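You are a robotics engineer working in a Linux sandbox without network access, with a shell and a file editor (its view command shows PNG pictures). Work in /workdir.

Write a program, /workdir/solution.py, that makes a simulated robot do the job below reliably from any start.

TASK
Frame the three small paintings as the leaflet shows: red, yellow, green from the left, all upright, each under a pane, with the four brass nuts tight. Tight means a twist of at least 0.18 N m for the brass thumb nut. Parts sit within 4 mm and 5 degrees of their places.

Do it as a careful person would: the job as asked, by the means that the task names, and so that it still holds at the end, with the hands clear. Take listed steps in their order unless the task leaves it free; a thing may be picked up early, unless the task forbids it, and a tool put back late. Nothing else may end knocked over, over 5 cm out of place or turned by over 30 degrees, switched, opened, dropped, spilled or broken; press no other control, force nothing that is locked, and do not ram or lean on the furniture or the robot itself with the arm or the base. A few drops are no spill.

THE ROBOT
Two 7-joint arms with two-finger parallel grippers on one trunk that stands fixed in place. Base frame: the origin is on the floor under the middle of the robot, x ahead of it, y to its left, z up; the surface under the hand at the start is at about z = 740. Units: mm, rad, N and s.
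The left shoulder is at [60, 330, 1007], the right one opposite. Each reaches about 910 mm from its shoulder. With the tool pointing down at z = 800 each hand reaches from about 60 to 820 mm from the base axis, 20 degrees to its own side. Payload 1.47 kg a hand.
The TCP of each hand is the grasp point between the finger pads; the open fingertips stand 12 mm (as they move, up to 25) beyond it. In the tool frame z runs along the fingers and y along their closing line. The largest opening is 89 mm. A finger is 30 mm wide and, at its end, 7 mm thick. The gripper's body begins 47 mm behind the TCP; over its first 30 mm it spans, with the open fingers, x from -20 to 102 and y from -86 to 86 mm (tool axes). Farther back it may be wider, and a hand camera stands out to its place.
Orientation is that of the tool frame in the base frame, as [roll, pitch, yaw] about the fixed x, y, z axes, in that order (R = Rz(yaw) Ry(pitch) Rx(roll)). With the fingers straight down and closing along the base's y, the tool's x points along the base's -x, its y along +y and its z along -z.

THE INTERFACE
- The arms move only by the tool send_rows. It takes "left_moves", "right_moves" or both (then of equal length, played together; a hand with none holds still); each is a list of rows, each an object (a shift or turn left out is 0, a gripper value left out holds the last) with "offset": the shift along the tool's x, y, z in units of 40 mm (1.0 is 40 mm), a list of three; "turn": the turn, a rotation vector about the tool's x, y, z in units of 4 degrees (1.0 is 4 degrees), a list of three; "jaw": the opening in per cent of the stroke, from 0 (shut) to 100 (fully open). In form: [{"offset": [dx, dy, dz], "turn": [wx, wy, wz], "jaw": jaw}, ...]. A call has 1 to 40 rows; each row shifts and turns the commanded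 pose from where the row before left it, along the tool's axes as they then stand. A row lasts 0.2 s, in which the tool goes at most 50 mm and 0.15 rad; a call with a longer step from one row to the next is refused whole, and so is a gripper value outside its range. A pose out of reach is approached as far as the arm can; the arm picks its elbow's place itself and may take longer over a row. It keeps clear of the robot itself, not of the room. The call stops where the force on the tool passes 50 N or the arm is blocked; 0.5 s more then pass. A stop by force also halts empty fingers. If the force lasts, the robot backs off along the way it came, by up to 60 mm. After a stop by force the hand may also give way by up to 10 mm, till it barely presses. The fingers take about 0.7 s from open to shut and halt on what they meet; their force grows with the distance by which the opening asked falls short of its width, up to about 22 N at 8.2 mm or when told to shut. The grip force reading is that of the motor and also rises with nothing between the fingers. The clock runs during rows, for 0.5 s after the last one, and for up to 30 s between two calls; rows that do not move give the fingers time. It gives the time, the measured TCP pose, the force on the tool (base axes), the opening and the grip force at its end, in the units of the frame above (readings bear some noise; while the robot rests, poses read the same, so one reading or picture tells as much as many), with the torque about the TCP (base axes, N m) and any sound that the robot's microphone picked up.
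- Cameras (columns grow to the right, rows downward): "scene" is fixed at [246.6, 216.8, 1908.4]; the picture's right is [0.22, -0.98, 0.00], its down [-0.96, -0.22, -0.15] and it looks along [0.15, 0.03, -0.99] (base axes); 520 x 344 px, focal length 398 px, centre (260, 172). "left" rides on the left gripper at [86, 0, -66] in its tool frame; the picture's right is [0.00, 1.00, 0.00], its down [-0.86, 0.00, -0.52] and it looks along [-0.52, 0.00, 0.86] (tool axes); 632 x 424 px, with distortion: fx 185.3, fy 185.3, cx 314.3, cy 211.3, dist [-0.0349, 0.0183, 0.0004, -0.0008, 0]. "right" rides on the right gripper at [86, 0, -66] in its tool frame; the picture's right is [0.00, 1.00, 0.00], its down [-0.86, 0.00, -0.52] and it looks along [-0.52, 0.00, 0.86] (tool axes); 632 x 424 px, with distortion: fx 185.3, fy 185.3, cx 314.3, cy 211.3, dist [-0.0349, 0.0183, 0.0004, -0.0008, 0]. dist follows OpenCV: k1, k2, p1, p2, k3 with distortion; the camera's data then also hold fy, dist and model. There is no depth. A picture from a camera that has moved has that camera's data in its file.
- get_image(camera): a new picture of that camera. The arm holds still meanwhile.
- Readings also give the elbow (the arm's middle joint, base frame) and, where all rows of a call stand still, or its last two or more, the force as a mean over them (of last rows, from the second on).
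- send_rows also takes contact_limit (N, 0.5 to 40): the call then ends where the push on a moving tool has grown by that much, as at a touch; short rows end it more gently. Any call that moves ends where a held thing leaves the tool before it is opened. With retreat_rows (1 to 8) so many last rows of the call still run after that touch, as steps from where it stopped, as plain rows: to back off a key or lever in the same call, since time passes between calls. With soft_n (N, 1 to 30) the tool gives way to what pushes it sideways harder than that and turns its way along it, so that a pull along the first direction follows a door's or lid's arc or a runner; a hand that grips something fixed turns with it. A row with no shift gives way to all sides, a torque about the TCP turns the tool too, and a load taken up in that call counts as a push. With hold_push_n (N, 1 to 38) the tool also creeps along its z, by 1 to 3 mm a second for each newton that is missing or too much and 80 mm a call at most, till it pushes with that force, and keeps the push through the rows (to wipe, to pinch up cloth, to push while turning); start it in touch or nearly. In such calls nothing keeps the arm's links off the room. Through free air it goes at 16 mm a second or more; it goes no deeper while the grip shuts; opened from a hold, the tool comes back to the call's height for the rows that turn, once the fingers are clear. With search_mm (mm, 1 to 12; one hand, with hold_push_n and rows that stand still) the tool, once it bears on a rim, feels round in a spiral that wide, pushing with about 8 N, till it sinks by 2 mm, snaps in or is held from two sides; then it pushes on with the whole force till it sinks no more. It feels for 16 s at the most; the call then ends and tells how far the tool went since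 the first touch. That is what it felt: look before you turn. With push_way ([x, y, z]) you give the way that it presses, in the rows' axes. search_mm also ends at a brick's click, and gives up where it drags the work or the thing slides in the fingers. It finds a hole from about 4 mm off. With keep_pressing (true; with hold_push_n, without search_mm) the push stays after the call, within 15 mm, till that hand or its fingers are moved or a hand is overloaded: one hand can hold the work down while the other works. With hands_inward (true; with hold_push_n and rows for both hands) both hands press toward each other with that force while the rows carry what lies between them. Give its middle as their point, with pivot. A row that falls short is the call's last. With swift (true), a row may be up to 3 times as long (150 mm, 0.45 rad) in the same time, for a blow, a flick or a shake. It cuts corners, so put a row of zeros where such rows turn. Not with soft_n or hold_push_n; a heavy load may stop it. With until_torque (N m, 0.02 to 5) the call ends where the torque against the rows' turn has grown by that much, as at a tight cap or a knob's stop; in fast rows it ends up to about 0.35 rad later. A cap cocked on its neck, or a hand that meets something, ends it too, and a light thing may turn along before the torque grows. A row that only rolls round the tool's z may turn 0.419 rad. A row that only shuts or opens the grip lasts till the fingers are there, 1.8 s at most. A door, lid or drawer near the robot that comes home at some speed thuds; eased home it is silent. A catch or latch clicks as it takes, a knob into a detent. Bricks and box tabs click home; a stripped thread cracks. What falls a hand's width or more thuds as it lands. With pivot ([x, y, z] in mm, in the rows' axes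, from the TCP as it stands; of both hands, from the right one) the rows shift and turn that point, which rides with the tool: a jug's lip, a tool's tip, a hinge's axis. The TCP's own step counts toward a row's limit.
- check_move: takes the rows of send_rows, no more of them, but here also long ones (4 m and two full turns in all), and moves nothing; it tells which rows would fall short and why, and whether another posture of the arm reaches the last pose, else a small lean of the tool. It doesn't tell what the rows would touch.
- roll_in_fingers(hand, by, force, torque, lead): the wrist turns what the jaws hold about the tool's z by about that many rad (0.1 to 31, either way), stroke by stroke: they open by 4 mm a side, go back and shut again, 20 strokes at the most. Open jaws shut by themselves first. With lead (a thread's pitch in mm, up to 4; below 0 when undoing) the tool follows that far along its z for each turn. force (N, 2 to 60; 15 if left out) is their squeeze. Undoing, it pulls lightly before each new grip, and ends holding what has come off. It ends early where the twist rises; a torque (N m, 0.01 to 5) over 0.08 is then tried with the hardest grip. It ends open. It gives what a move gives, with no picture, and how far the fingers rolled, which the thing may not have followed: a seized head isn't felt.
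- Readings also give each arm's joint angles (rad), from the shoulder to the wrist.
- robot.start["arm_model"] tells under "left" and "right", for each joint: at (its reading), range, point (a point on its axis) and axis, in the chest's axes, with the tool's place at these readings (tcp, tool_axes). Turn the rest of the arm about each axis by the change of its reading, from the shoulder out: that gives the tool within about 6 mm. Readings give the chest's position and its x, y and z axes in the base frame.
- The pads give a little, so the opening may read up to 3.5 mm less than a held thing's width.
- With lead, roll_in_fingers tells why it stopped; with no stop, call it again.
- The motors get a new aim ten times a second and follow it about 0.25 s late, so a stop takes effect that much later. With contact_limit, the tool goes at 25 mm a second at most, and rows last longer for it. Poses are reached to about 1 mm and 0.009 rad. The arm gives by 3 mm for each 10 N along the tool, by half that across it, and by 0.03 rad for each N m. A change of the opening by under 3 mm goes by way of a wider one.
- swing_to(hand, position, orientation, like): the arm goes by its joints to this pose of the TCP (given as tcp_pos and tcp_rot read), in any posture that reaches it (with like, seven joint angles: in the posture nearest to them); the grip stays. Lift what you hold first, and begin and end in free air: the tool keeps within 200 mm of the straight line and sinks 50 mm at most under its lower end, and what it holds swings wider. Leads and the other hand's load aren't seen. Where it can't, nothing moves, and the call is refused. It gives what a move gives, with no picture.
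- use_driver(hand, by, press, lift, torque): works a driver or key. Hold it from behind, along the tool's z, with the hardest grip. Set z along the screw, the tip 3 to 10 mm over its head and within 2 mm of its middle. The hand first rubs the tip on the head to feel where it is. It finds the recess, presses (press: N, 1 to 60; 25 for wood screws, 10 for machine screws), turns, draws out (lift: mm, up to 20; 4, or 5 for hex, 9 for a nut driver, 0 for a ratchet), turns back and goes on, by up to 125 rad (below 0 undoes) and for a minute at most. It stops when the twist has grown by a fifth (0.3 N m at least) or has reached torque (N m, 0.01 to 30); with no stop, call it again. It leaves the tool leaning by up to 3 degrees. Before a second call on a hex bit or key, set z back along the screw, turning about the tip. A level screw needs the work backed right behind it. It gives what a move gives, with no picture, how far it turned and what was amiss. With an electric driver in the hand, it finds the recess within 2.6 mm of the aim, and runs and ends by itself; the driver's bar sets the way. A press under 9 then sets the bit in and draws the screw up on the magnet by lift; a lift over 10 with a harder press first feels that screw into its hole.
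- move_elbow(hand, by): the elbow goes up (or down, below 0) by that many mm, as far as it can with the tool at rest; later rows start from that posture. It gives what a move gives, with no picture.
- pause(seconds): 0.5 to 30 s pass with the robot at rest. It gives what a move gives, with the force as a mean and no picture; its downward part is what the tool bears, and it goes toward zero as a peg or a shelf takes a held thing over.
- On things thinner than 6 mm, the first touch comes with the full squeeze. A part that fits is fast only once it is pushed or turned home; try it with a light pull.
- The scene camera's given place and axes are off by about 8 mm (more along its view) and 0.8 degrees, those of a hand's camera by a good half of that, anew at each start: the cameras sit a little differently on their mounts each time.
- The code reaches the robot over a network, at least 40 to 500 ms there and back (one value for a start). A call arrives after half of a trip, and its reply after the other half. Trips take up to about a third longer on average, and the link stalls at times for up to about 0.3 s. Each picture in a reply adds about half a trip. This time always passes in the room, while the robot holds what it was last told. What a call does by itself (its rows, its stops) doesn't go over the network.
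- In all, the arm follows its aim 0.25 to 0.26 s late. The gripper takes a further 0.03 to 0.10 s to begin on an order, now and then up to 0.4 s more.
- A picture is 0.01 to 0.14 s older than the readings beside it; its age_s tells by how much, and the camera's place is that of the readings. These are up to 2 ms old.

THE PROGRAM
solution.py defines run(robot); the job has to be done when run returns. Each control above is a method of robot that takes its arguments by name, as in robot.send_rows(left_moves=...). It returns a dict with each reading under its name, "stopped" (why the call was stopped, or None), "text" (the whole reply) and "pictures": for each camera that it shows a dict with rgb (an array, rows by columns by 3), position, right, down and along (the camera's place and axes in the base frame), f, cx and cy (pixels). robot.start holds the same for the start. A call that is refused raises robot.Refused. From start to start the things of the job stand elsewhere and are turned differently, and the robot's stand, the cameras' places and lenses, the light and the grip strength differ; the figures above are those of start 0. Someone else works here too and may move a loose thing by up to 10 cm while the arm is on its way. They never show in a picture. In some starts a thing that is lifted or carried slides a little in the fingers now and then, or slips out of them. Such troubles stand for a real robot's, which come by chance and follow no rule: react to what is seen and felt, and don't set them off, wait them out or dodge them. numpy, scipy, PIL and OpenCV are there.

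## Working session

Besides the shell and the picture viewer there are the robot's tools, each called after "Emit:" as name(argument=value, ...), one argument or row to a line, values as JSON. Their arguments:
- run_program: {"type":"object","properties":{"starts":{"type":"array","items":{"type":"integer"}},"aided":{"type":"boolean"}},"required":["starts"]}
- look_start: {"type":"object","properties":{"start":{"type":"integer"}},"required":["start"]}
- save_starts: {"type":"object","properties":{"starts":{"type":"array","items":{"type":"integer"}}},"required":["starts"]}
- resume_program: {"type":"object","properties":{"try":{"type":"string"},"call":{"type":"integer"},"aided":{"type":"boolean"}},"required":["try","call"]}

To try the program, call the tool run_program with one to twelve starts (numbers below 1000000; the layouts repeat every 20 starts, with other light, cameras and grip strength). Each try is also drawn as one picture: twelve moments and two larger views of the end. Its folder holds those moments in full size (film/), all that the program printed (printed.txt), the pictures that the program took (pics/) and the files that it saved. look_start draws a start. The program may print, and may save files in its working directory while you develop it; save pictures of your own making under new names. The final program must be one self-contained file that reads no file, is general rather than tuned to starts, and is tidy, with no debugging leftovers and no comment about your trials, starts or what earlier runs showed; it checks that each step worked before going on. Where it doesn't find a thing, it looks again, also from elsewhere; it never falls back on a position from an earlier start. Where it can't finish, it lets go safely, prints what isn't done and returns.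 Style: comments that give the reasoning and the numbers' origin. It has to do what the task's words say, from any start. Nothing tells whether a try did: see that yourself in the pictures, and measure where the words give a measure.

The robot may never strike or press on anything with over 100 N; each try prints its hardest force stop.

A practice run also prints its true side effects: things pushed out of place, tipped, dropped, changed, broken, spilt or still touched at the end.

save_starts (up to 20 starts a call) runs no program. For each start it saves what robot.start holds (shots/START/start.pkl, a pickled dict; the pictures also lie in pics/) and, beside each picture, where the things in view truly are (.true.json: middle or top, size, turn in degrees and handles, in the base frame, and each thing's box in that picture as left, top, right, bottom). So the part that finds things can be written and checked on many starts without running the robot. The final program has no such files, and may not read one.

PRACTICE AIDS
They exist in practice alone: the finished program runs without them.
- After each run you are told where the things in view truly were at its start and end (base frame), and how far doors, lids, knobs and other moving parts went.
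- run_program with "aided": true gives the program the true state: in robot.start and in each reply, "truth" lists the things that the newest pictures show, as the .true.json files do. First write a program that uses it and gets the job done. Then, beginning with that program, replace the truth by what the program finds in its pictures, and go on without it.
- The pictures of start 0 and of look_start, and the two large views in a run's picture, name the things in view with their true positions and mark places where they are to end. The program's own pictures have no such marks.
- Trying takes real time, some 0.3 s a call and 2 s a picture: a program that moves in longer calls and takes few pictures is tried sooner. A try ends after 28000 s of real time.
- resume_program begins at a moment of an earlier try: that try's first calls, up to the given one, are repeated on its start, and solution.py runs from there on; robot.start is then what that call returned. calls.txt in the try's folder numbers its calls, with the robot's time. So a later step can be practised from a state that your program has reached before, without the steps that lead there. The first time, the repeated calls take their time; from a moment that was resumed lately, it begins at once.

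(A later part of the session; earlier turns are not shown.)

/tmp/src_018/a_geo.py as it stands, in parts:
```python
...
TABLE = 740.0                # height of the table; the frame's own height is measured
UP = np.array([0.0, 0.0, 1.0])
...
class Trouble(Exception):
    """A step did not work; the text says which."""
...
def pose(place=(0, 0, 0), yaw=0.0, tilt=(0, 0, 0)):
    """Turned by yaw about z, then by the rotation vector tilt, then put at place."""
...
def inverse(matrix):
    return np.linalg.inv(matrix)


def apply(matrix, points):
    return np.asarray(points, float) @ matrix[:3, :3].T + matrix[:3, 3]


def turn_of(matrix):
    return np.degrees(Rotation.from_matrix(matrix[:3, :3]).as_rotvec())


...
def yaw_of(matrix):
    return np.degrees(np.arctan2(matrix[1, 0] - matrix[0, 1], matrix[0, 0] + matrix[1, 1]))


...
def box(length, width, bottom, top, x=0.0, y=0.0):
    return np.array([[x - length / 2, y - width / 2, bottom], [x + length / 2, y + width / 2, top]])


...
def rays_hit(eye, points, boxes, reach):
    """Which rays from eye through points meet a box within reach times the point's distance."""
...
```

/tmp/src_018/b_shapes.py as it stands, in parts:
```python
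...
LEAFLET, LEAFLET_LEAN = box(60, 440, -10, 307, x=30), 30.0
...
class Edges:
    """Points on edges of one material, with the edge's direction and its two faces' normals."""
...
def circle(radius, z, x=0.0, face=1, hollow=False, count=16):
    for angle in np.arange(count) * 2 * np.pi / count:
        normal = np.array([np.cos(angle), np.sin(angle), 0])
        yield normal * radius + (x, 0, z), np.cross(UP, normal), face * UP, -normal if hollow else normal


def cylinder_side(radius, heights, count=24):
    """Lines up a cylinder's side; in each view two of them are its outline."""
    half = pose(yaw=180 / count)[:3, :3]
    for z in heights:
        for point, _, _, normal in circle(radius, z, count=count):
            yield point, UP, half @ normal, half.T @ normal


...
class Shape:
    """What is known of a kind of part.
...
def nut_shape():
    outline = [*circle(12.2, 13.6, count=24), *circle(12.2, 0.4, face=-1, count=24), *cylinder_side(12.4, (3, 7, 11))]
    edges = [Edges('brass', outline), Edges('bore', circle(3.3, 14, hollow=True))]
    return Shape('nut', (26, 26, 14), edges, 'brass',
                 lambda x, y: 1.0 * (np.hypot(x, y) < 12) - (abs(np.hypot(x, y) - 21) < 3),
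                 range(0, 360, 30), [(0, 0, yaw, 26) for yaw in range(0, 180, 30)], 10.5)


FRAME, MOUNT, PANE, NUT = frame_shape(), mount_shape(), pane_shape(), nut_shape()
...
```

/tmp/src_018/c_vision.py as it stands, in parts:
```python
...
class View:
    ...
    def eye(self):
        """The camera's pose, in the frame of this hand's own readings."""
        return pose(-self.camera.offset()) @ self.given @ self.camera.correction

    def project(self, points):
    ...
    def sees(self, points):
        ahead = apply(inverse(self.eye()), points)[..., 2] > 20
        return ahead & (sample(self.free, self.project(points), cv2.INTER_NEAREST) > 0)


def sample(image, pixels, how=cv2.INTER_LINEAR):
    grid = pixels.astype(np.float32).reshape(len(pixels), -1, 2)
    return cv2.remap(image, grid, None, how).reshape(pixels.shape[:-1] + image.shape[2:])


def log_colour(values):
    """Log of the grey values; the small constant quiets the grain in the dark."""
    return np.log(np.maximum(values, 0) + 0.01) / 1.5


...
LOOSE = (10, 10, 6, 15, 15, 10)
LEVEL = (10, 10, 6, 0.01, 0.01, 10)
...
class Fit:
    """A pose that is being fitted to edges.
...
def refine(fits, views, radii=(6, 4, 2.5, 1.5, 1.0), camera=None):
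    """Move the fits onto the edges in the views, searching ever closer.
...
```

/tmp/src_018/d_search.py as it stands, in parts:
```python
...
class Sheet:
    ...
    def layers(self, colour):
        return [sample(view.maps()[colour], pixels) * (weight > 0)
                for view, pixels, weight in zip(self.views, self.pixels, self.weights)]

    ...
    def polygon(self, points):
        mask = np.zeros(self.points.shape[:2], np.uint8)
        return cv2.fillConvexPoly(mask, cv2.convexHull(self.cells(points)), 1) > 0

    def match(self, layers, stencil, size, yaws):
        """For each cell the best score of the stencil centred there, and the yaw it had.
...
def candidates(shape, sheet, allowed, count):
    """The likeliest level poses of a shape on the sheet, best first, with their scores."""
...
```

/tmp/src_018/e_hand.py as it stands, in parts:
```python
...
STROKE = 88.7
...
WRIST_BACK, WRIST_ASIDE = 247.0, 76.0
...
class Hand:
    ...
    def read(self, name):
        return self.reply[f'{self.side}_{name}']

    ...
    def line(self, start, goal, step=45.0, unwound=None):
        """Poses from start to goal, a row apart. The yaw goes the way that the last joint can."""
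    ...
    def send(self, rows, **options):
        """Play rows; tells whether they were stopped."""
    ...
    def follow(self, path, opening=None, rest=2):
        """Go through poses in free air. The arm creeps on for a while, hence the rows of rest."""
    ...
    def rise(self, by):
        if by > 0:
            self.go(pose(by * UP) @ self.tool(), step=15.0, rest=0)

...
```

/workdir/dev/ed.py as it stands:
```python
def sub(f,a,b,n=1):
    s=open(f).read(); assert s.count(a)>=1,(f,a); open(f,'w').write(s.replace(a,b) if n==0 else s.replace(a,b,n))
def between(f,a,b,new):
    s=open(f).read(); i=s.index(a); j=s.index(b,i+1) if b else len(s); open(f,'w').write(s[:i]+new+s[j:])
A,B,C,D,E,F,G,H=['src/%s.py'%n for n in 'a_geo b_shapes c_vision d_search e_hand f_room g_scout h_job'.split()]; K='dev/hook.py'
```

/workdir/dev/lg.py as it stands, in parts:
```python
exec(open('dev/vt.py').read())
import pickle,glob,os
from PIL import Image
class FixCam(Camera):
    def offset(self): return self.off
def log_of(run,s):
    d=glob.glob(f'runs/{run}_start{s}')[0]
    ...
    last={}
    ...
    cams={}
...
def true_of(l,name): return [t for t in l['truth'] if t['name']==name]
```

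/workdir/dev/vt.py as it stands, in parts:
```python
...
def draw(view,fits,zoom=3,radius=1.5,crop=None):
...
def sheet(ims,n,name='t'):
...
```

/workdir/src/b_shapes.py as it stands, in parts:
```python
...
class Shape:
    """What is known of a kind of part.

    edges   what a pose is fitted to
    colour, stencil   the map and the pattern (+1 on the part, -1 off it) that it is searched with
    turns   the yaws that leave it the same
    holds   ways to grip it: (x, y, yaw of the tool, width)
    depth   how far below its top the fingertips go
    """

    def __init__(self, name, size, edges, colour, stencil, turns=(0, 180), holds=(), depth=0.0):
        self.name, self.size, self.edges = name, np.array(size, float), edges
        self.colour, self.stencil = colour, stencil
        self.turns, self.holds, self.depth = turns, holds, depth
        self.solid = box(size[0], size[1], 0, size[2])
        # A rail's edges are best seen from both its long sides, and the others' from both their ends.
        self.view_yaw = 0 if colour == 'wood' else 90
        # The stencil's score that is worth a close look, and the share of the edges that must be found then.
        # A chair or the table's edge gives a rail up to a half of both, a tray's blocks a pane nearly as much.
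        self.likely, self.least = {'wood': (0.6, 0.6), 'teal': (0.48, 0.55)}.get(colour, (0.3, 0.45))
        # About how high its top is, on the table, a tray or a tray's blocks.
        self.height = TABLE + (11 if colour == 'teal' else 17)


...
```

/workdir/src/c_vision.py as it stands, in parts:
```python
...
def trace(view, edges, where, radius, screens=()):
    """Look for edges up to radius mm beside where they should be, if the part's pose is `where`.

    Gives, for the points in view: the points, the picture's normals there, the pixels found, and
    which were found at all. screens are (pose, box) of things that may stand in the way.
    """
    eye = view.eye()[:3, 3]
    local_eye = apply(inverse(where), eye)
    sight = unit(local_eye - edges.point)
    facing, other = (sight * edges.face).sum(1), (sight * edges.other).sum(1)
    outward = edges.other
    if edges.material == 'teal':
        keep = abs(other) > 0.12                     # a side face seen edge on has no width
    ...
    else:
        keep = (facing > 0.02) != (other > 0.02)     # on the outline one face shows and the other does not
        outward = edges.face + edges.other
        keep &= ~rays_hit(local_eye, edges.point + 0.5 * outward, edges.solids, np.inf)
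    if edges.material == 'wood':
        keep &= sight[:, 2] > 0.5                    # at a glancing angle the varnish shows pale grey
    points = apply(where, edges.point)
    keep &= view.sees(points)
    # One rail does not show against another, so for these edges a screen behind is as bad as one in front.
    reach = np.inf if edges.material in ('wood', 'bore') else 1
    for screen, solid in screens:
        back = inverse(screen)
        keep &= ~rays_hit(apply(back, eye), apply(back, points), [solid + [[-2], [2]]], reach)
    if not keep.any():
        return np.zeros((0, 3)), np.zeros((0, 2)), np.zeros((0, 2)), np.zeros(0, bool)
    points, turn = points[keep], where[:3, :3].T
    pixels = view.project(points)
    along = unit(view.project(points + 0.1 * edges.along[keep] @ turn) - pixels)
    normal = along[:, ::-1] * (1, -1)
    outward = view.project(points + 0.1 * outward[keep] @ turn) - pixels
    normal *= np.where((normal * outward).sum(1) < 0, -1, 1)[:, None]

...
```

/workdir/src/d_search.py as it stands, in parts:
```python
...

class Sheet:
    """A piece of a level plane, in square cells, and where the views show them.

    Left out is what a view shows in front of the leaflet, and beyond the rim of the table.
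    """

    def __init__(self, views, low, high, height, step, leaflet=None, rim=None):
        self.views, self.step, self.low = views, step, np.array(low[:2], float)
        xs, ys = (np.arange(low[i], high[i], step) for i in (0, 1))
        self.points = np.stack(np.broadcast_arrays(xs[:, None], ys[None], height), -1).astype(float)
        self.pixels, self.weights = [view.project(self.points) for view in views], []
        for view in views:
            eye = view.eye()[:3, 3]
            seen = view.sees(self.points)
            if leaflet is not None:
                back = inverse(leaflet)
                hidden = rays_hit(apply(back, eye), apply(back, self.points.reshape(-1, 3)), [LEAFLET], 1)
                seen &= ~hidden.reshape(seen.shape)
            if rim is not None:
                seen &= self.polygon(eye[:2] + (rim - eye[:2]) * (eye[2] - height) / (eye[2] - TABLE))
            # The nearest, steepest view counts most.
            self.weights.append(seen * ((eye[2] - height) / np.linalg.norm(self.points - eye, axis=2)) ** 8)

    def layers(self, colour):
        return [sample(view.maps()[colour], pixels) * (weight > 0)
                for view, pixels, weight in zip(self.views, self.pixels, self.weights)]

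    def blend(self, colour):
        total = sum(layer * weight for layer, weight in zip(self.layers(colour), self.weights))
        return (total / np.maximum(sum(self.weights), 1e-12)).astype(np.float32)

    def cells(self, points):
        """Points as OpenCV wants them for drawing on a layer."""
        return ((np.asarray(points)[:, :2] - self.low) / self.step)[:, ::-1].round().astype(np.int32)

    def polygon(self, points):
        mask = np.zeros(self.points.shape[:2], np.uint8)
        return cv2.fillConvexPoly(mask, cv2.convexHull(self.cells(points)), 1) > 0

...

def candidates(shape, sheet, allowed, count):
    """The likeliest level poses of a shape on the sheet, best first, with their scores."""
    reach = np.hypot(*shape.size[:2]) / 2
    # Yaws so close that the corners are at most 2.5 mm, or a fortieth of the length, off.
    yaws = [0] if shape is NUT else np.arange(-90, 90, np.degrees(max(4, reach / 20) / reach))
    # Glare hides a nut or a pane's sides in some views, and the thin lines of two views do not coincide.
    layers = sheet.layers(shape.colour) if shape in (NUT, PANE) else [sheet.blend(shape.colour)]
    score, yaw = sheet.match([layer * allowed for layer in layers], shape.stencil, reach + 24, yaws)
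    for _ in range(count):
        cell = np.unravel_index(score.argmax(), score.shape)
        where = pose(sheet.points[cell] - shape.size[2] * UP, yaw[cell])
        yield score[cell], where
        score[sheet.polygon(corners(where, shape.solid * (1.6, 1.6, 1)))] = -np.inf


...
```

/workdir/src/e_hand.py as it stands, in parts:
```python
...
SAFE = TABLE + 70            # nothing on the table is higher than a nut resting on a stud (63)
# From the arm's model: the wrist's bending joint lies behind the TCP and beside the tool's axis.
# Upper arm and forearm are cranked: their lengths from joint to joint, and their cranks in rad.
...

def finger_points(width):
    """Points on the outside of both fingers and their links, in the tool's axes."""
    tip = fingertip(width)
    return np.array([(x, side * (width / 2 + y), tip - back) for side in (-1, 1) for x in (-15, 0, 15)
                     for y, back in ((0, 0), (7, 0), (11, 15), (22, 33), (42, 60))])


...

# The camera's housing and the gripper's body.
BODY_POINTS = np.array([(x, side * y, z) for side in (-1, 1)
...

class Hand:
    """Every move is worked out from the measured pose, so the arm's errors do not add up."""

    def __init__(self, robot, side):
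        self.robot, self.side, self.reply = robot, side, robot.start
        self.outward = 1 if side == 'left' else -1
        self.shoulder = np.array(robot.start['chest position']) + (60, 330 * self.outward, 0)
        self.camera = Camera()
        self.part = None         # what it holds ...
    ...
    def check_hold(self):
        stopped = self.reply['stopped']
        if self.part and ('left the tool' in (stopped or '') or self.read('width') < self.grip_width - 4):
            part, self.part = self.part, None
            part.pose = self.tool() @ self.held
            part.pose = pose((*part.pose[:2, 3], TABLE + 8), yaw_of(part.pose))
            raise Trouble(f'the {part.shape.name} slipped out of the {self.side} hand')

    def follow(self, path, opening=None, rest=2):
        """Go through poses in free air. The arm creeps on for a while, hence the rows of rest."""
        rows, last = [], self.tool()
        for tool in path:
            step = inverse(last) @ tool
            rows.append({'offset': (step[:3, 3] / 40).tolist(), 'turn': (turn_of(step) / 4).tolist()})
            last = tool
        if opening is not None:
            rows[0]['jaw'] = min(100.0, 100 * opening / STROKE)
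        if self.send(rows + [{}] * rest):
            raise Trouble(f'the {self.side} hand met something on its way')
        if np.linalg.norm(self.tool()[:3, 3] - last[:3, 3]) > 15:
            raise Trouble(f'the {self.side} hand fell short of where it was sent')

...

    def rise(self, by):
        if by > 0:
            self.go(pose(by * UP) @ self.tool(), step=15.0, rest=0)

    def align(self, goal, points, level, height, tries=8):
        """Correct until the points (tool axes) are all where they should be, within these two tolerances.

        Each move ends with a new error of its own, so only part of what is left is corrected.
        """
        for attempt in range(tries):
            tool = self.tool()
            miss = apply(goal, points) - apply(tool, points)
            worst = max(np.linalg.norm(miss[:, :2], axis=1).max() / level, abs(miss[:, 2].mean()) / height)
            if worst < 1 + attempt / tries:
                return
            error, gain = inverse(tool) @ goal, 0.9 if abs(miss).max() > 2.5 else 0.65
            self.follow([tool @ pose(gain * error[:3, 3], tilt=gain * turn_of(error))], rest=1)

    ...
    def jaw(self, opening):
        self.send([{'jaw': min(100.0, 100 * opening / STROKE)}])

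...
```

```bash
cd /workdir
cat > /tmp/e.py <<'E'
exec(open('dev/ed.py').read())
between(B,'def nut_shape():','FRAME, MOUNT, PANE','''def nut_shape():
    """A knurled head 10 high on a collar 4 high."""
    head = [*circle(12.2, 13.9, count=24), *circle(12.8, 4, face=-1, count=24), *cylinder_side(12.6, (6, 9, 12))]
    disc = [box(24, 9, 4, 14), box(9, 24, 4, 14), box(18, 18, 4, 14)]
    edges = [Edges('brass', head, [box(13, 13, 0, 3)]), Edges('brass', circle(9.5, 0, face=-1), disc),
             Edges('bore', [*circle(3.3, 14, hollow=True), *circle(3.3, 0, face=-1, hollow=True)])]
    return Shape('nut', (26, 26, 14), edges, 'brass',
                 lambda x, y: 1.0 * (np.hypot(x, y) < 12) - (abs(np.hypot(x, y) - 21) < 3),
                 range(0, 360, 30), [(0, 0, yaw, 26) for yaw in range(0, 180, 30)], 10.5)


''')
E
python /tmp/e.py; cat > dev/n2.py <<'E'
exec(open('dev/lg.py').read())
# pairs of inspect views of nuts: upright against upside-down hypothesis
for s in map(int,sys.argv[2:]):
  L,cams=log_of(sys.argv[1],s); n=50; out=[]
  while n<len(L)-1:
    a,b=L[n],L[n+1]
    if a['stack'][-1]==b['stack'][-1]=='inspect' and sum(x=='long rail' for x,_ in a['filled'])==2:
      n+=1; V=[a['view'],b['view']]
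      for t in true_of(a,'brass thumb nut'):
        if t['centre'][2]>770 or max(np.linalg.norm(np.array(t['centre'])-v.eye()[:3,3]) for v in V)>215 or not all(v.sees(np.array([t['centre']]))[0] for v in V): continue
        r=[]
        sc=[(a['frame'],box(290,144,0,42))]
        for flip in (0,180):
          w=pose(t['centre'])@pose((1,-1,1),tilt=(flip,0,0))@pose((0,0,-7))
          for bel in (LEVEL,LOOSE):
            f=refine([Fit(NUT.edges,w,bel,sc)],V,(6,4,2.5,1.5,1)); r.append('%.2f/%3d z%4.1f t%2.0f'%(f.support,f.seen,apply(f.pose,7*UP)[2]-t['centre'][2],np.degrees(np.arccos(abs(f.pose[2,2])))))
        print(s,n,'tilt %3d'%t['tilt'],' | '.join(r))
    n+=1
E
python dev/n2.py 018 5 10 19 3 | head -70
```

```text
5 67 tilt   0 0.58/ 98 z-0.1 t 0 | 0.61/ 98 z-0.1 t 5 | 0.46/103 z 3.4 t 0 | 0.64/ 92 z 1.7 t 8
5 67 tilt   0 0.60/ 96 z 0.3 t 0 | 0.59/ 96 z 0.3 t 2 | 0.40/ 99 z 2.6 t 0 | 0.41/101 z 0.7 t 5
5 71 tilt   0 0.65/ 93 z 0.1 t 0 | 0.65/ 93 z 0.2 t 3 | 0.45/100 z 1.3 t 0 | 0.42/ 99 z 2.2 t 5
5 71 tilt   0 0.64/ 96 z-0.0 t 0 | 0.64/ 96 z-0.1 t 1 | 0.49/100 z 2.1 t 0 | 0.45/ 99 z 1.6 t 4
5 75 tilt   0 0.52/ 95 z-0.6 t 0 | 0.64/ 96 z-0.5 t 3 | 0.47/100 z-0.4 t 0 | 0.55/ 99 z-0.3 t 9
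5 81 tilt 180 0.49/ 96 z 0.8 t 0 | 0.61/101 z-1.6 t21 | 0.63/ 94 z-1.1 t 0 | 0.70/ 97 z-0.9 t 9
5 84 tilt   0 0.75/ 97 z 0.1 t 0 | 0.79/ 96 z 0.2 t 1 | 0.47/102 z 2.4 t 0 | 0.56/100 z 1.6 t 5
5 86 tilt   0 0.60/ 96 z 0.1 t 0 | 0.64/ 96 z-0.2 t 1 | 0.38/101 z 1.5 t 0 | 0.45/ 99 z 0.2 t 7
5 91 tilt 180 0.70/ 46 z-2.5 t 0 | 0.80/ 46 z-2.5 t 6 | 0.85/ 48 z 1.2 t 0 | 0.84/ 50 z 1.4 t 4
5 93 tilt 180 0.89/ 38 z-2.7 t 0 | 0.89/ 38 z-0.6 t 8 | 0.88/ 41 z 1.8 t 0 | 0.91/ 43 z 1.4 t 2
5 95 tilt 180 0.37/ 27 z11.0 t 0 | 0.55/ 29 z 5.6 t17 | 0.70/ 23 z 1.5 t 0 | 0.88/ 24 z-0.1 t 3
5 110 tilt 180 0.50/ 96 z-0.4 t 0 | 0.55/ 96 z-0.0 t 6 | 0.57/ 96 z-0.2 t 0 | 0.60/ 98 z-0.3 t 6
5 128 tilt 180 0.52/ 79 z-0.6 t 0 | 0.58/ 81 z-1.2 t11 | 0.73/ 84 z-0.5 t 0 | 0.70/ 84 z-0.5 t 2
5 130 tilt 180 0.50/ 92 z-0.8 t 0 | 0.51/ 92 z-0.9 t 4 | 0.53/ 94 z-0.3 t 0 | 0.53/ 96 z-0.4 t 1
5 132 tilt 180 0.52/ 56 z-1.9 t 0 | 0.56/ 59 z-2.2 t 9 | 0.62/ 64 z-0.1 t 0 | 0.67/ 66 z-0.7 t 6
5 135 tilt 180 0.40/ 91 z-0.3 t 0 | 0.52/ 92 z-0.5 t 7 | 0.49/ 97 z-0.3 t 0 | 0.67/ 99 z-0.4 t10
5 137 tilt 180 0.50/ 56 z-1.6 t 0 | 0.54/ 61 z-1.9 t 9 | 0.69/ 67 z 0.0 t 0 | 0.68/ 68 z 0.1 t 4
5 140 tilt 180 0.56/ 91 z-0.6 t 0 | 0.54/ 96 z-1.0 t 7 | 0.60/ 97 z-0.3 t 0 | 0.61/ 96 z-0.4 t 2
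5 142 tilt 180 0.50/ 56 z-1.7 t 0 | 0.58/ 57 z-2.2 t 8 | 0.62/ 65 z 0.2 t 0 | 0.70/ 66 z 0.1 t 7
5 145 tilt 180 0.49/ 96 z-0.6 t 0 | 0.51/ 98 z-1.3 t10 | 0.55/ 97 z-0.0 t 0 | 0.52/ 97 z 0.0 t 2
5 147 tilt 180 0.50/ 56 z-0.4 t 0 | 0.55/ 60 z-2.1 t14 | 0.66/ 64 z 0.3 t 0 | 0.72/ 65 z 0.3 t 6
5 150 tilt 180 0.45/ 94 z-0.4 t 0 | 0.56/ 98 z-1.0 t15 | 0.60/ 97 z-0.0 t 0 | 0.65/ 99 z-0.1 t 8
10 82 tilt   0 0.76/ 97 z 0.3 t 0 | 0.78/ 97 z 0.3 t 1 | 0.49/102 z 3.0 t 0 | 0.49/ 99 z 1.3 t10
10 82 tilt   0 0.86/ 96 z 0.2 t 0 | 0.89/ 96 z 0.3 t 2 | 0.49/102 z 1.7 t 0 | 0.58/102 z 1.1 t 8
10 82 tilt   0 0.80/104 z 0.4 t 0 | 0.79/105 z 0.3 t 1 | 0.50/106 z 3.5 t 0 | 0.59/102 z 1.6 t10
10 86 tilt   0 0.72/ 94 z-0.3 t 0 | 0.72/ 94 z-0.3 t 1 | 0.52/ 99 z 0.1 t 0 | 0.55/ 99 z-0.0 t 1
10 86 tilt   0 0.90/ 96 z-0.0 t 0 | 0.84/ 96 z-0.1 t 1 | 0.41/103 z 1.6 t 0 | 0.56/ 99 z 0.8 t 8
10 86 tilt   0 0.84/103 z-0.0 t 0 | 0.81/102 z-0.3 t 1 | 0.57/106 z 2.2 t 0 | 0.61/102 z 1.1 t12
10 90 tilt   0 0.84/ 97 z-0.3 t 0 | 0.85/ 96 z-0.2 t 1 | 0.50/103 z 0.9 t 0 | 0.56/ 99 z 0.5 t 6
10 93 tilt   0 0.83/ 96 z-0.1 t 0 | 0.82/ 95 z 0.0 t 2 | 0.50/103 z 1.8 t 0 | 0.63/101 z 0.9 t 6
10 97 tilt   0 0.82/ 96 z-0.0 t 0 | 0.78/ 96 z 0.3 t 1 | 0.42/ 99 z 1.6 t 0 | 0.63/100 z 0.4 t 9
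10 100 tilt   0 0.82/ 96 z 0.2 t 0 | 0.81/ 95 z 0.2 t 1 | 0.51/100 z 2.5 t 0 | 0.63/ 99 z 1.2 t 5
19 67 tilt   0 0.72/ 97 z 0.2 t 0 | 0.69/ 97 z 0.0 t 1 | 0.40/102 z 1.4 t 0 | 0.47/ 99 z 0.9 t 6
19 67 tilt   3 0.58/ 98 z 0.6 t 0 | 0.66/ 98 z 0.4 t 3 | 0.32/103 z 3.4 t 0 | 0.63/ 98 z 1.8 t14
19 76 tilt   0 0.82/ 96 z-0.1 t 0 | 0.81/ 96 z-0.2 t 0 | 0.43/102 z 1.5 t 0 | 0.48/ 99 z 0.9 t 5
19 76 tilt   3 0.75/104 z-0.0 t 0 | 0.76/104 z-0.1 t 2 | 0.50/105 z 3.0 t 0 | 0.58/105 z 1.4 t12
19 80 tilt   0 0.72/ 96 z-0.1 t 0 | 0.75/ 96 z-0.4 t 4 | 0.50/100 z-0.0 t 0 | 0.73/ 96 z 0.3 t 9
19 80 tilt   3 0.74/ 97 z 0.2 t 0 | 0.84/ 99 z 0.5 t 5 | 0.53/101 z 3.4 t 0 | 0.63/ 99 z 1.5 t 9
19 84 tilt   3 0.80/ 96 z 0.4 t 0 | 0.84/ 94 z 0.5 t 5 | 0.52/100 z 2.3 t 0 | 0.73/ 99 z 1.3 t 8
19 88 tilt   0 0.73/ 96 z-0.7 t 0 | 0.73/ 96 z-0.7 t 1 | 0.41/102 z 1.4 t 0 | 0.56/ 99 z 0.3 t 9
3 73 tilt   0 0.67/ 95 z-0.7 t 0 | 0.71/ 95 z-0.8 t 4 | 0.52/ 99 z-0.2 t 0 | 0.57/102 z-0.3 t 6
3 77 tilt   0 0.82/ 96 z-0.1 t 0 | 0.83/ 96 z 0.0 t 1 | 0.44/102 z 1.2 t 0 | 0.48/102 z 0.8 t 6
3 77 tilt   0 0.81/ 99 z-0.6 t 0 | 0.84/100 z-0.6 t 1 | 0.57/105 z 2.4 t 0 | 0.59/103 z 0.8 t10
3 81 tilt   0 0.79/ 95 z 0.2 t 0 | 0.81/ 94 z 0.2 t 4 | 0.65/ 99 z 0.9 t 0 | 0.71/ 98 z 1.1 t 6
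3 81 tilt   0 0.69/ 87 z 0.1 t 0 | 0.68/ 87 z-0.0 t 2 | 0.47/ 90 z 3.0 t 0 | 0.62/ 88 z 0.7 t 9
3 84 tilt   0 0.70/ 92 z-0.8 t 0 | 0.64/ 91 z-0.6 t 2 | 0.45/ 86 z 0.7 t 0 | 0.62/ 86 z 0.7 t 8
3 84 tilt   0 0.81/ 96 z-0.2 t 0 | 0.81/ 94 z-0.3 t 1 | 0.43/102 z 1.1 t 0 | 0.56/ 99 z 0.4 t 6
3 87 tilt   0 0.81/ 96 z-0.5 t 0 | 0.79/ 96 z-0.3 t 2 | 0.53/102 z 0.7 t 0 | 0.58/ 99 z 0.2 t10
3 91 tilt   0 0.82/ 96 z-0.4 t 0 | 0.82/ 96 z-0.4 t 3 | 0.46/101 z 1.7 t 0 | 0.66/102 z 0.3 t 8
3 94 tilt   0 0.75/ 93 z-0.6 t 0 | 0.70/ 94 z-0.6 t 2 | 0.57/ 99 z-0.4 t 0 | 0.61/ 96 z-0.2 t13
3 97 tilt   0 0.76/ 96 z-0.3 t 0 | 0.80/ 95 z-0.2 t 2 | 0.47/ 99 z 2.3 t 0 | 0.62/102 z 0.7 t 9
3 99 tilt   0 0.74/ 96 z 0.3 t 0 | 0.72/ 94 z 0.4 t 4 | 0.55/ 99 z 1.1 t 0 | 0.70/ 98 z 0.7 t 8
3 102 tilt   0 0.77/ 96 z-0.2 t 0 | 0.79/ 96 z-0.2 t 2 | 0.52/100 z 2.2 t 0 | 0.62/102 z 0.8 t 9
3 105 tilt   0 0.73/ 95 z 0.2 t 0 | 0.72/ 95 z 0.2 t 3 | 0.42/ 99 z 0.7 t 0 | 0.61/ 98 z 0.5 t 9
3 108 tilt   0 0.69/ 96 z-0.8 t 0 | 0.71/ 96 z-0.8 t 6 | 0.51/100 z-0.2 t 0 | 0.64/ 99 z 0.0 t 8
3 111 tilt   0 0.80/ 96 z-0.1 t 0 | 0.78/ 98 z-0.2 t 2 | 0.47/102 z 1.9 t 0 | 0.50/102 z 1.5 t 5
```

```bash
cd /workdir && cat > /tmp/a.py <<'E'
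exec(open('dev/lg.py').read())
ims=[]
for s,n,flip,near in ((5,74,0,(490,-366)),(5,109,180,(578,12)),(5,80,180,(578,12)),(19,66,0,(339,-227)),(5,66,0,None),(5,144,180,(578,12))):
  L,cams=log_of('018',s); V=[L[n]['view'],L[n+1]['view']]
  near=near or L[n]['tool'][:2,3]
  t=min(true_of(L[n],'brass thumb nut'),key=lambda t:np.linalg.norm(np.array(t['centre'][:2])-near))
  w=pose(t['centre'])@pose(tilt=(flip,0,0))@pose((0,0,-7))
  f=refine([Fit(NUT.edges,w,LEVEL,[(L[n]['frame'],box(290,144,0,42))])],V,(6,4,2.5,1.5,1)); print(f.support)
  ims+=[draw(v,[f],6,1.5,(300,300)) for v in V]
sheet(ims,4)
E
python /tmp/a.py
```

```text
0.6210526315789474
0.5918367346938775
0.6195652173913043
0.6979166666666666
0.5833333333333334
0.48936170212765956
```

View /workdir/view/t.png

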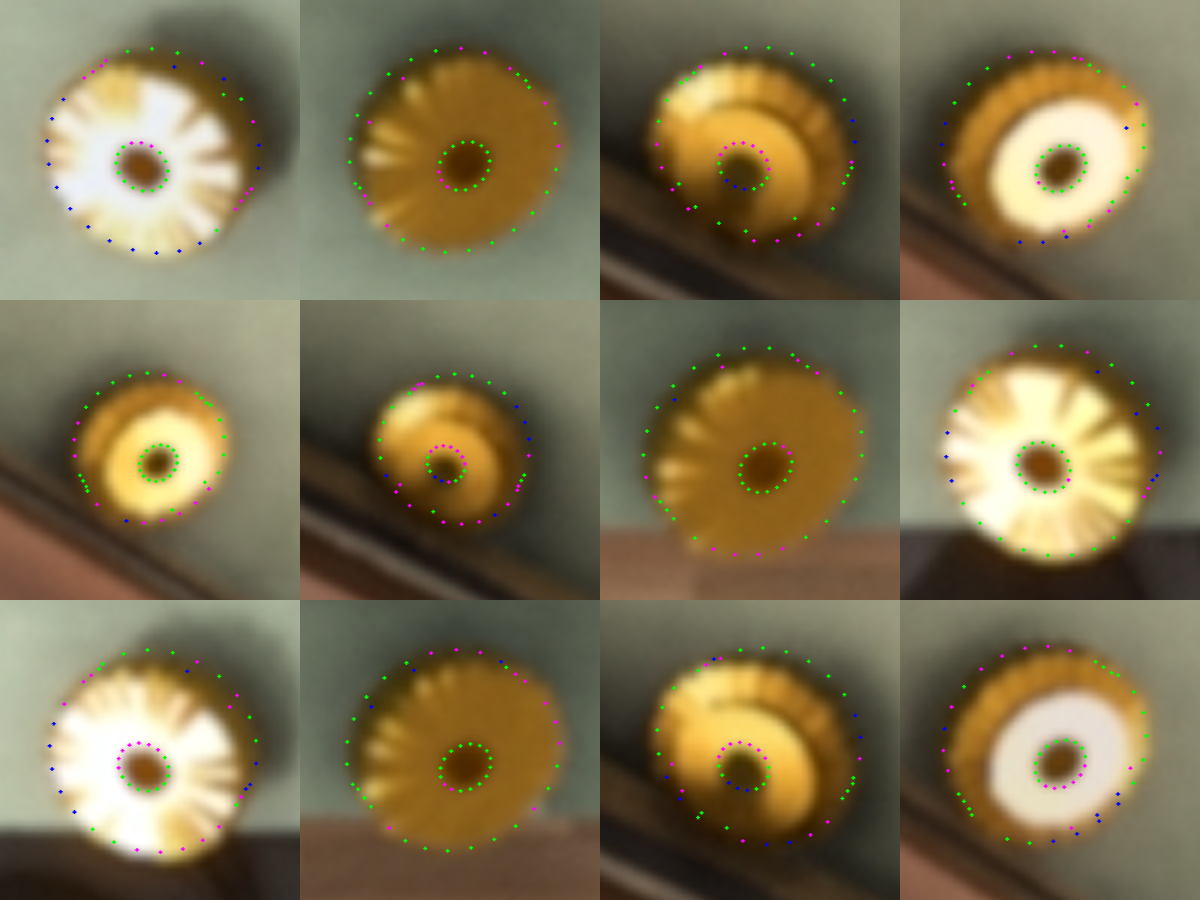

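```bash
cd /workdir && cat > dev/n3.py <<'E'
exec(open('dev/lg.py').read())
def ring(w,V):
    a=np.arange(36)*np.pi/18; rs=np.arange(5,12.1,.5); out=[]
    for v in V:
        P=apply(w,np.stack([np.outer(np.cos(a),rs),np.outer(np.sin(a),rs),np.full((36,len(rs)),14.)],-1))
        c=log_colour(sample(v.image,v.project(P),cv2.INTER_CUBIC))[...,:2].mean(2); out.append(c)
    return np.vstack(out),rs
R={0:[],180:[]}
for s in (5,10,19,3,9,17,18,6,11,14):
  L,cams=log_of('018',s); n=50
  while n<len(L)-1:
    a,b=L[n],L[n+1]
    if a['stack'][-1]==b['stack'][-1]=='inspect' and sum(x=='long rail' for x,_ in a['filled'])==2:
      n+=1; V=[a['view'],b['view']]
      for t in true_of(a,'brass thumb nut'):
        if t['centre'][2]>770 or max(np.linalg.norm(np.array(t['centre'])-v.eye()[:3,3]) for v in V)>190 or not all(v.sees(np.array([t['centre']]))[0] for v in V): continue
        w=pose(t['centre'])@pose((0,0,-7))
        f=refine([Fit(NUT.edges[2:],w,(2,2,.01,.01,.01,.01))],V,(2.5,1.5,1))
        c,rs=ring(f.pose,V); g=c[:,:-4]-c[:,4:]
        R[180 if t['tilt']>90 else 0].append(np.r_[np.median(g,0)])
    n+=1
print(rs[2:-2])
for k,r in R.items():
    r=np.array(r); print(k,len(r)); print(np.percentile(r,[0,5,50,95,100],axis=0))
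E
python dev/n3.py
```

```text
[ 6.   6.5  7.   7.5  8.   8.5  9.   9.5 10.  10.5 11. ]
0 81
[[-0.04 -0.04 -0.03 -0.02 -0.02 -0.02 -0.03 -0.02 -0.01 -0.02  0.02]
 [-0.01 -0.01 -0.01 -0.01 -0.01 -0.01 -0.01 -0.01 -0.01  0.    0.03]
 [ 0.    0.    0.    0.    0.    0.   -0.   -0.    0.    0.03  0.1 ]
 [ 0.02  0.01  0.01  0.02  0.01  0.01  0.02  0.02  0.03  0.09  0.2 ]
 [ 0.03  0.04  0.04  0.04  0.04  0.04  0.03  0.03  0.07  0.13  0.25]]
180 13
[[-0.01 -0.01  0.    0.    0.    0.    0.    0.    0.    0.    0.  ]
 [-0.01 -0.    0.01  0.02  0.02  0.02  0.02  0.02  0.01  0.01  0.  ]
 [ 0.    0.01  0.02  0.05  0.12  0.23  0.3   0.32  0.25  0.08  0.06]
 [ 0.    0.02  0.06  0.15  0.26  0.4   0.48  0.47  0.39  0.27  0.17]
 [ 0.    0.02  0.07  0.15  0.27  0.41  0.49  0.48  0.4   0.28  0.18]]
```

```bash
cd /workdir && cat > /tmp/e.py <<'E'
exec(open('dev/ed.py').read())
# ---- shapes
sub(B,"""    depth   how far below its top the fingertips go
    \"\"\"
""","""    depth   how far below its top the fingertips go
    \"\"\"
""")
sub(B,"""        self.height = TABLE + (11 if colour == 'teal' else 17)
""","""        self.height = TABLE + (11 if colour == 'teal' else 17)
""")
sub(B,"circle(9.5, 0, face=-1)","circle(9.2, 0, face=-1)")
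# ---- vision: screens are (pose, shape)
sub(C,"screens are (pose, box) of things","screens are (pose, shape) of things")
between(C,"    # One rail does not show against another","    if not keep.any():","""    for screen, shape in screens:
        # One rail does not show against another, so for these edges a screen behind is as bad as one in front.
        reach = np.inf if edges.material in ('wood', 'bore') and shape.colour in ('wood', 'brass') else 1
        back = inverse(screen)
        keep &= ~rays_hit(apply(back, eye), apply(back, points), [shape.solid + [[-2], [2]]], reach)
""")
# ---- search
between(D,"class Sheet:","    def layers(","""class Sheet:
    \"\"\"A piece of a level plane, in square cells, and where the views show them.

    Left out is what a view shows in front of the leaflet, beyond the rim of the table, or where it
    shows one of the known things (each given by its corners).
    \"\"\"

    def __init__(self, views, low, high, height, step, leaflet=None, rim=None, known=()):
        self.views, self.step, self.low, self.height = views, step, np.array(low[:2], float), height
        xs, ys = (np.arange(low[i], high[i], step) for i in (0, 1))
        self.points = np.stack(np.broadcast_arrays(xs[:, None], ys[None], height), -1).astype(float)
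        self.pixels, self.weights = [view.project(self.points) for view in views], []
        for view in views:
            eye = view.eye()[:3, 3]
            seen = view.sees(self.points)
            if leaflet is not None:
                back = inverse(leaflet)
                hidden = rays_hit(apply(back, eye), apply(back, self.points.reshape(-1, 3)), [LEAFLET], 1)
                seen &= ~hidden.reshape(seen.shape)
            if rim is not None:
                seen &= self.shadow(eye, np.c_[rim, np.full(len(rim), TABLE)])
            for points in known:
                seen &= ~self.shadow(eye, points)
            # The nearest, steepest view counts most.
            self.weights.append(seen * ((eye[2] - height) / np.linalg.norm(self.points - eye, axis=2)) ** 8)

    def shadow(self, eye, points):
        \"\"\"The cells that are in line with a convex thing, seen from the eye.\"\"\"
        return self.polygon(eye + (points - eye) * (eye[2] - self.height) / (eye[2] - points[:, 2:]))

""")
sub(D,"def candidates(shape, sheet, allowed, count):","def candidates(shape, sheet, count):")
sub(D,"sheet.match([layer * allowed for layer in layers], shape.stencil","sheet.match(layers, shape.stencil")
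# ---- hand
sub(E,"""            part.pose = self.tool() @ self.held
            part.pose = pose((*part.pose[:2, 3], TABLE + 8), yaw_of(part.pose))
""","""            part.falls_from(self.tool() @ self.held)
""")
between(E,"    def follow(self","    def rise(","""    def follow(self, path, opening=None, rest=2, **options):
        \"\"\"Go through poses that should be free. The arm creeps on for a while, hence the rows of rest.\"\"\"
        rows, last = [], self.tool()
        for tool in path:
            step = inverse(last) @ tool
            rows.append({'offset': (step[:3, 3] / 40).tolist(), 'turn': (turn_of(step) / 4).tolist()})
            last = tool
        if opening is not None:
            rows[0].update(jaw_row(opening))
        if self.send(rows + [{}] * rest, **options):
            raise Trouble(f'the {self.side} hand met something on its way')
        if np.linalg.norm(self.tool()[:3, 3] - last[:3, 3]) > 15:
            raise Trouble(f'the {self.side} hand fell short of where it was sent')

    def go(self, goal, step=45.0, rest=2, **options):
        self.follow(self.line(self.tool(), goal, step), rest=rest, **options)

""")
sub(E,"tilt=gain * turn_of(error))], rest=1)","tilt=gain * turn_of(error))], rest=1, contact_limit=GUARD)")
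sub(E,"self.send([{'jaw': min(100.0, 100 * opening / STROKE)}])","self.send([jaw_row(opening)])")
sub(E,"""def finger_points(width):""","""def jaw_row(opening):
    return {'jaw': min(100.0, 100 * opening / STROKE)}


def finger_points(width):""")
sub(E,"""# From the arm's model: the wrist's""","""GUARD = 8.0                  # N at which a move below that height ends: far above the sensor's noise
# From the arm's model: the wrist's""")
between(E,"# The camera's housing and the gripper's body.","class Hand:","""# The camera's housing, the gripper's body, and the wrist, which matters when the tool leans far.
BODY_POINTS = np.array([(x, side * y, z) for side in (-1, 1) for x, y, z in (
    (104, 24, -47), (104, 24, -90), (45, 70, -90), (-40, 70, -90), (-50, 45, -170), (-120, 45, -WRIST_BACK))])


""")
E
python /tmp/e.py; grep -n "BODY_POINTS" src/*.py
```

```text
src/e_hand.py:38:BODY_POINTS = np.array([(x, side * y, z) for side in (-1, 1) for x, y, z in (
src/e_hand.py:87:        points = [finger_points(self.read('width')), BODY_POINTS]
src/f_room.py:148:        if not self.clear_of_furniture(apply(tool, np.vstack([finger_points(width + 14), BODY_POINTS]))):
src/f_room.py:158:        points = apply(tool, np.vstack([finger_points(grip.width + 14), BODY_POINTS]))
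src/g_scout.py:110:        outline = hand.outline() if hand.part else np.vstack([finger_points(STROKE), BODY_POINTS])
```

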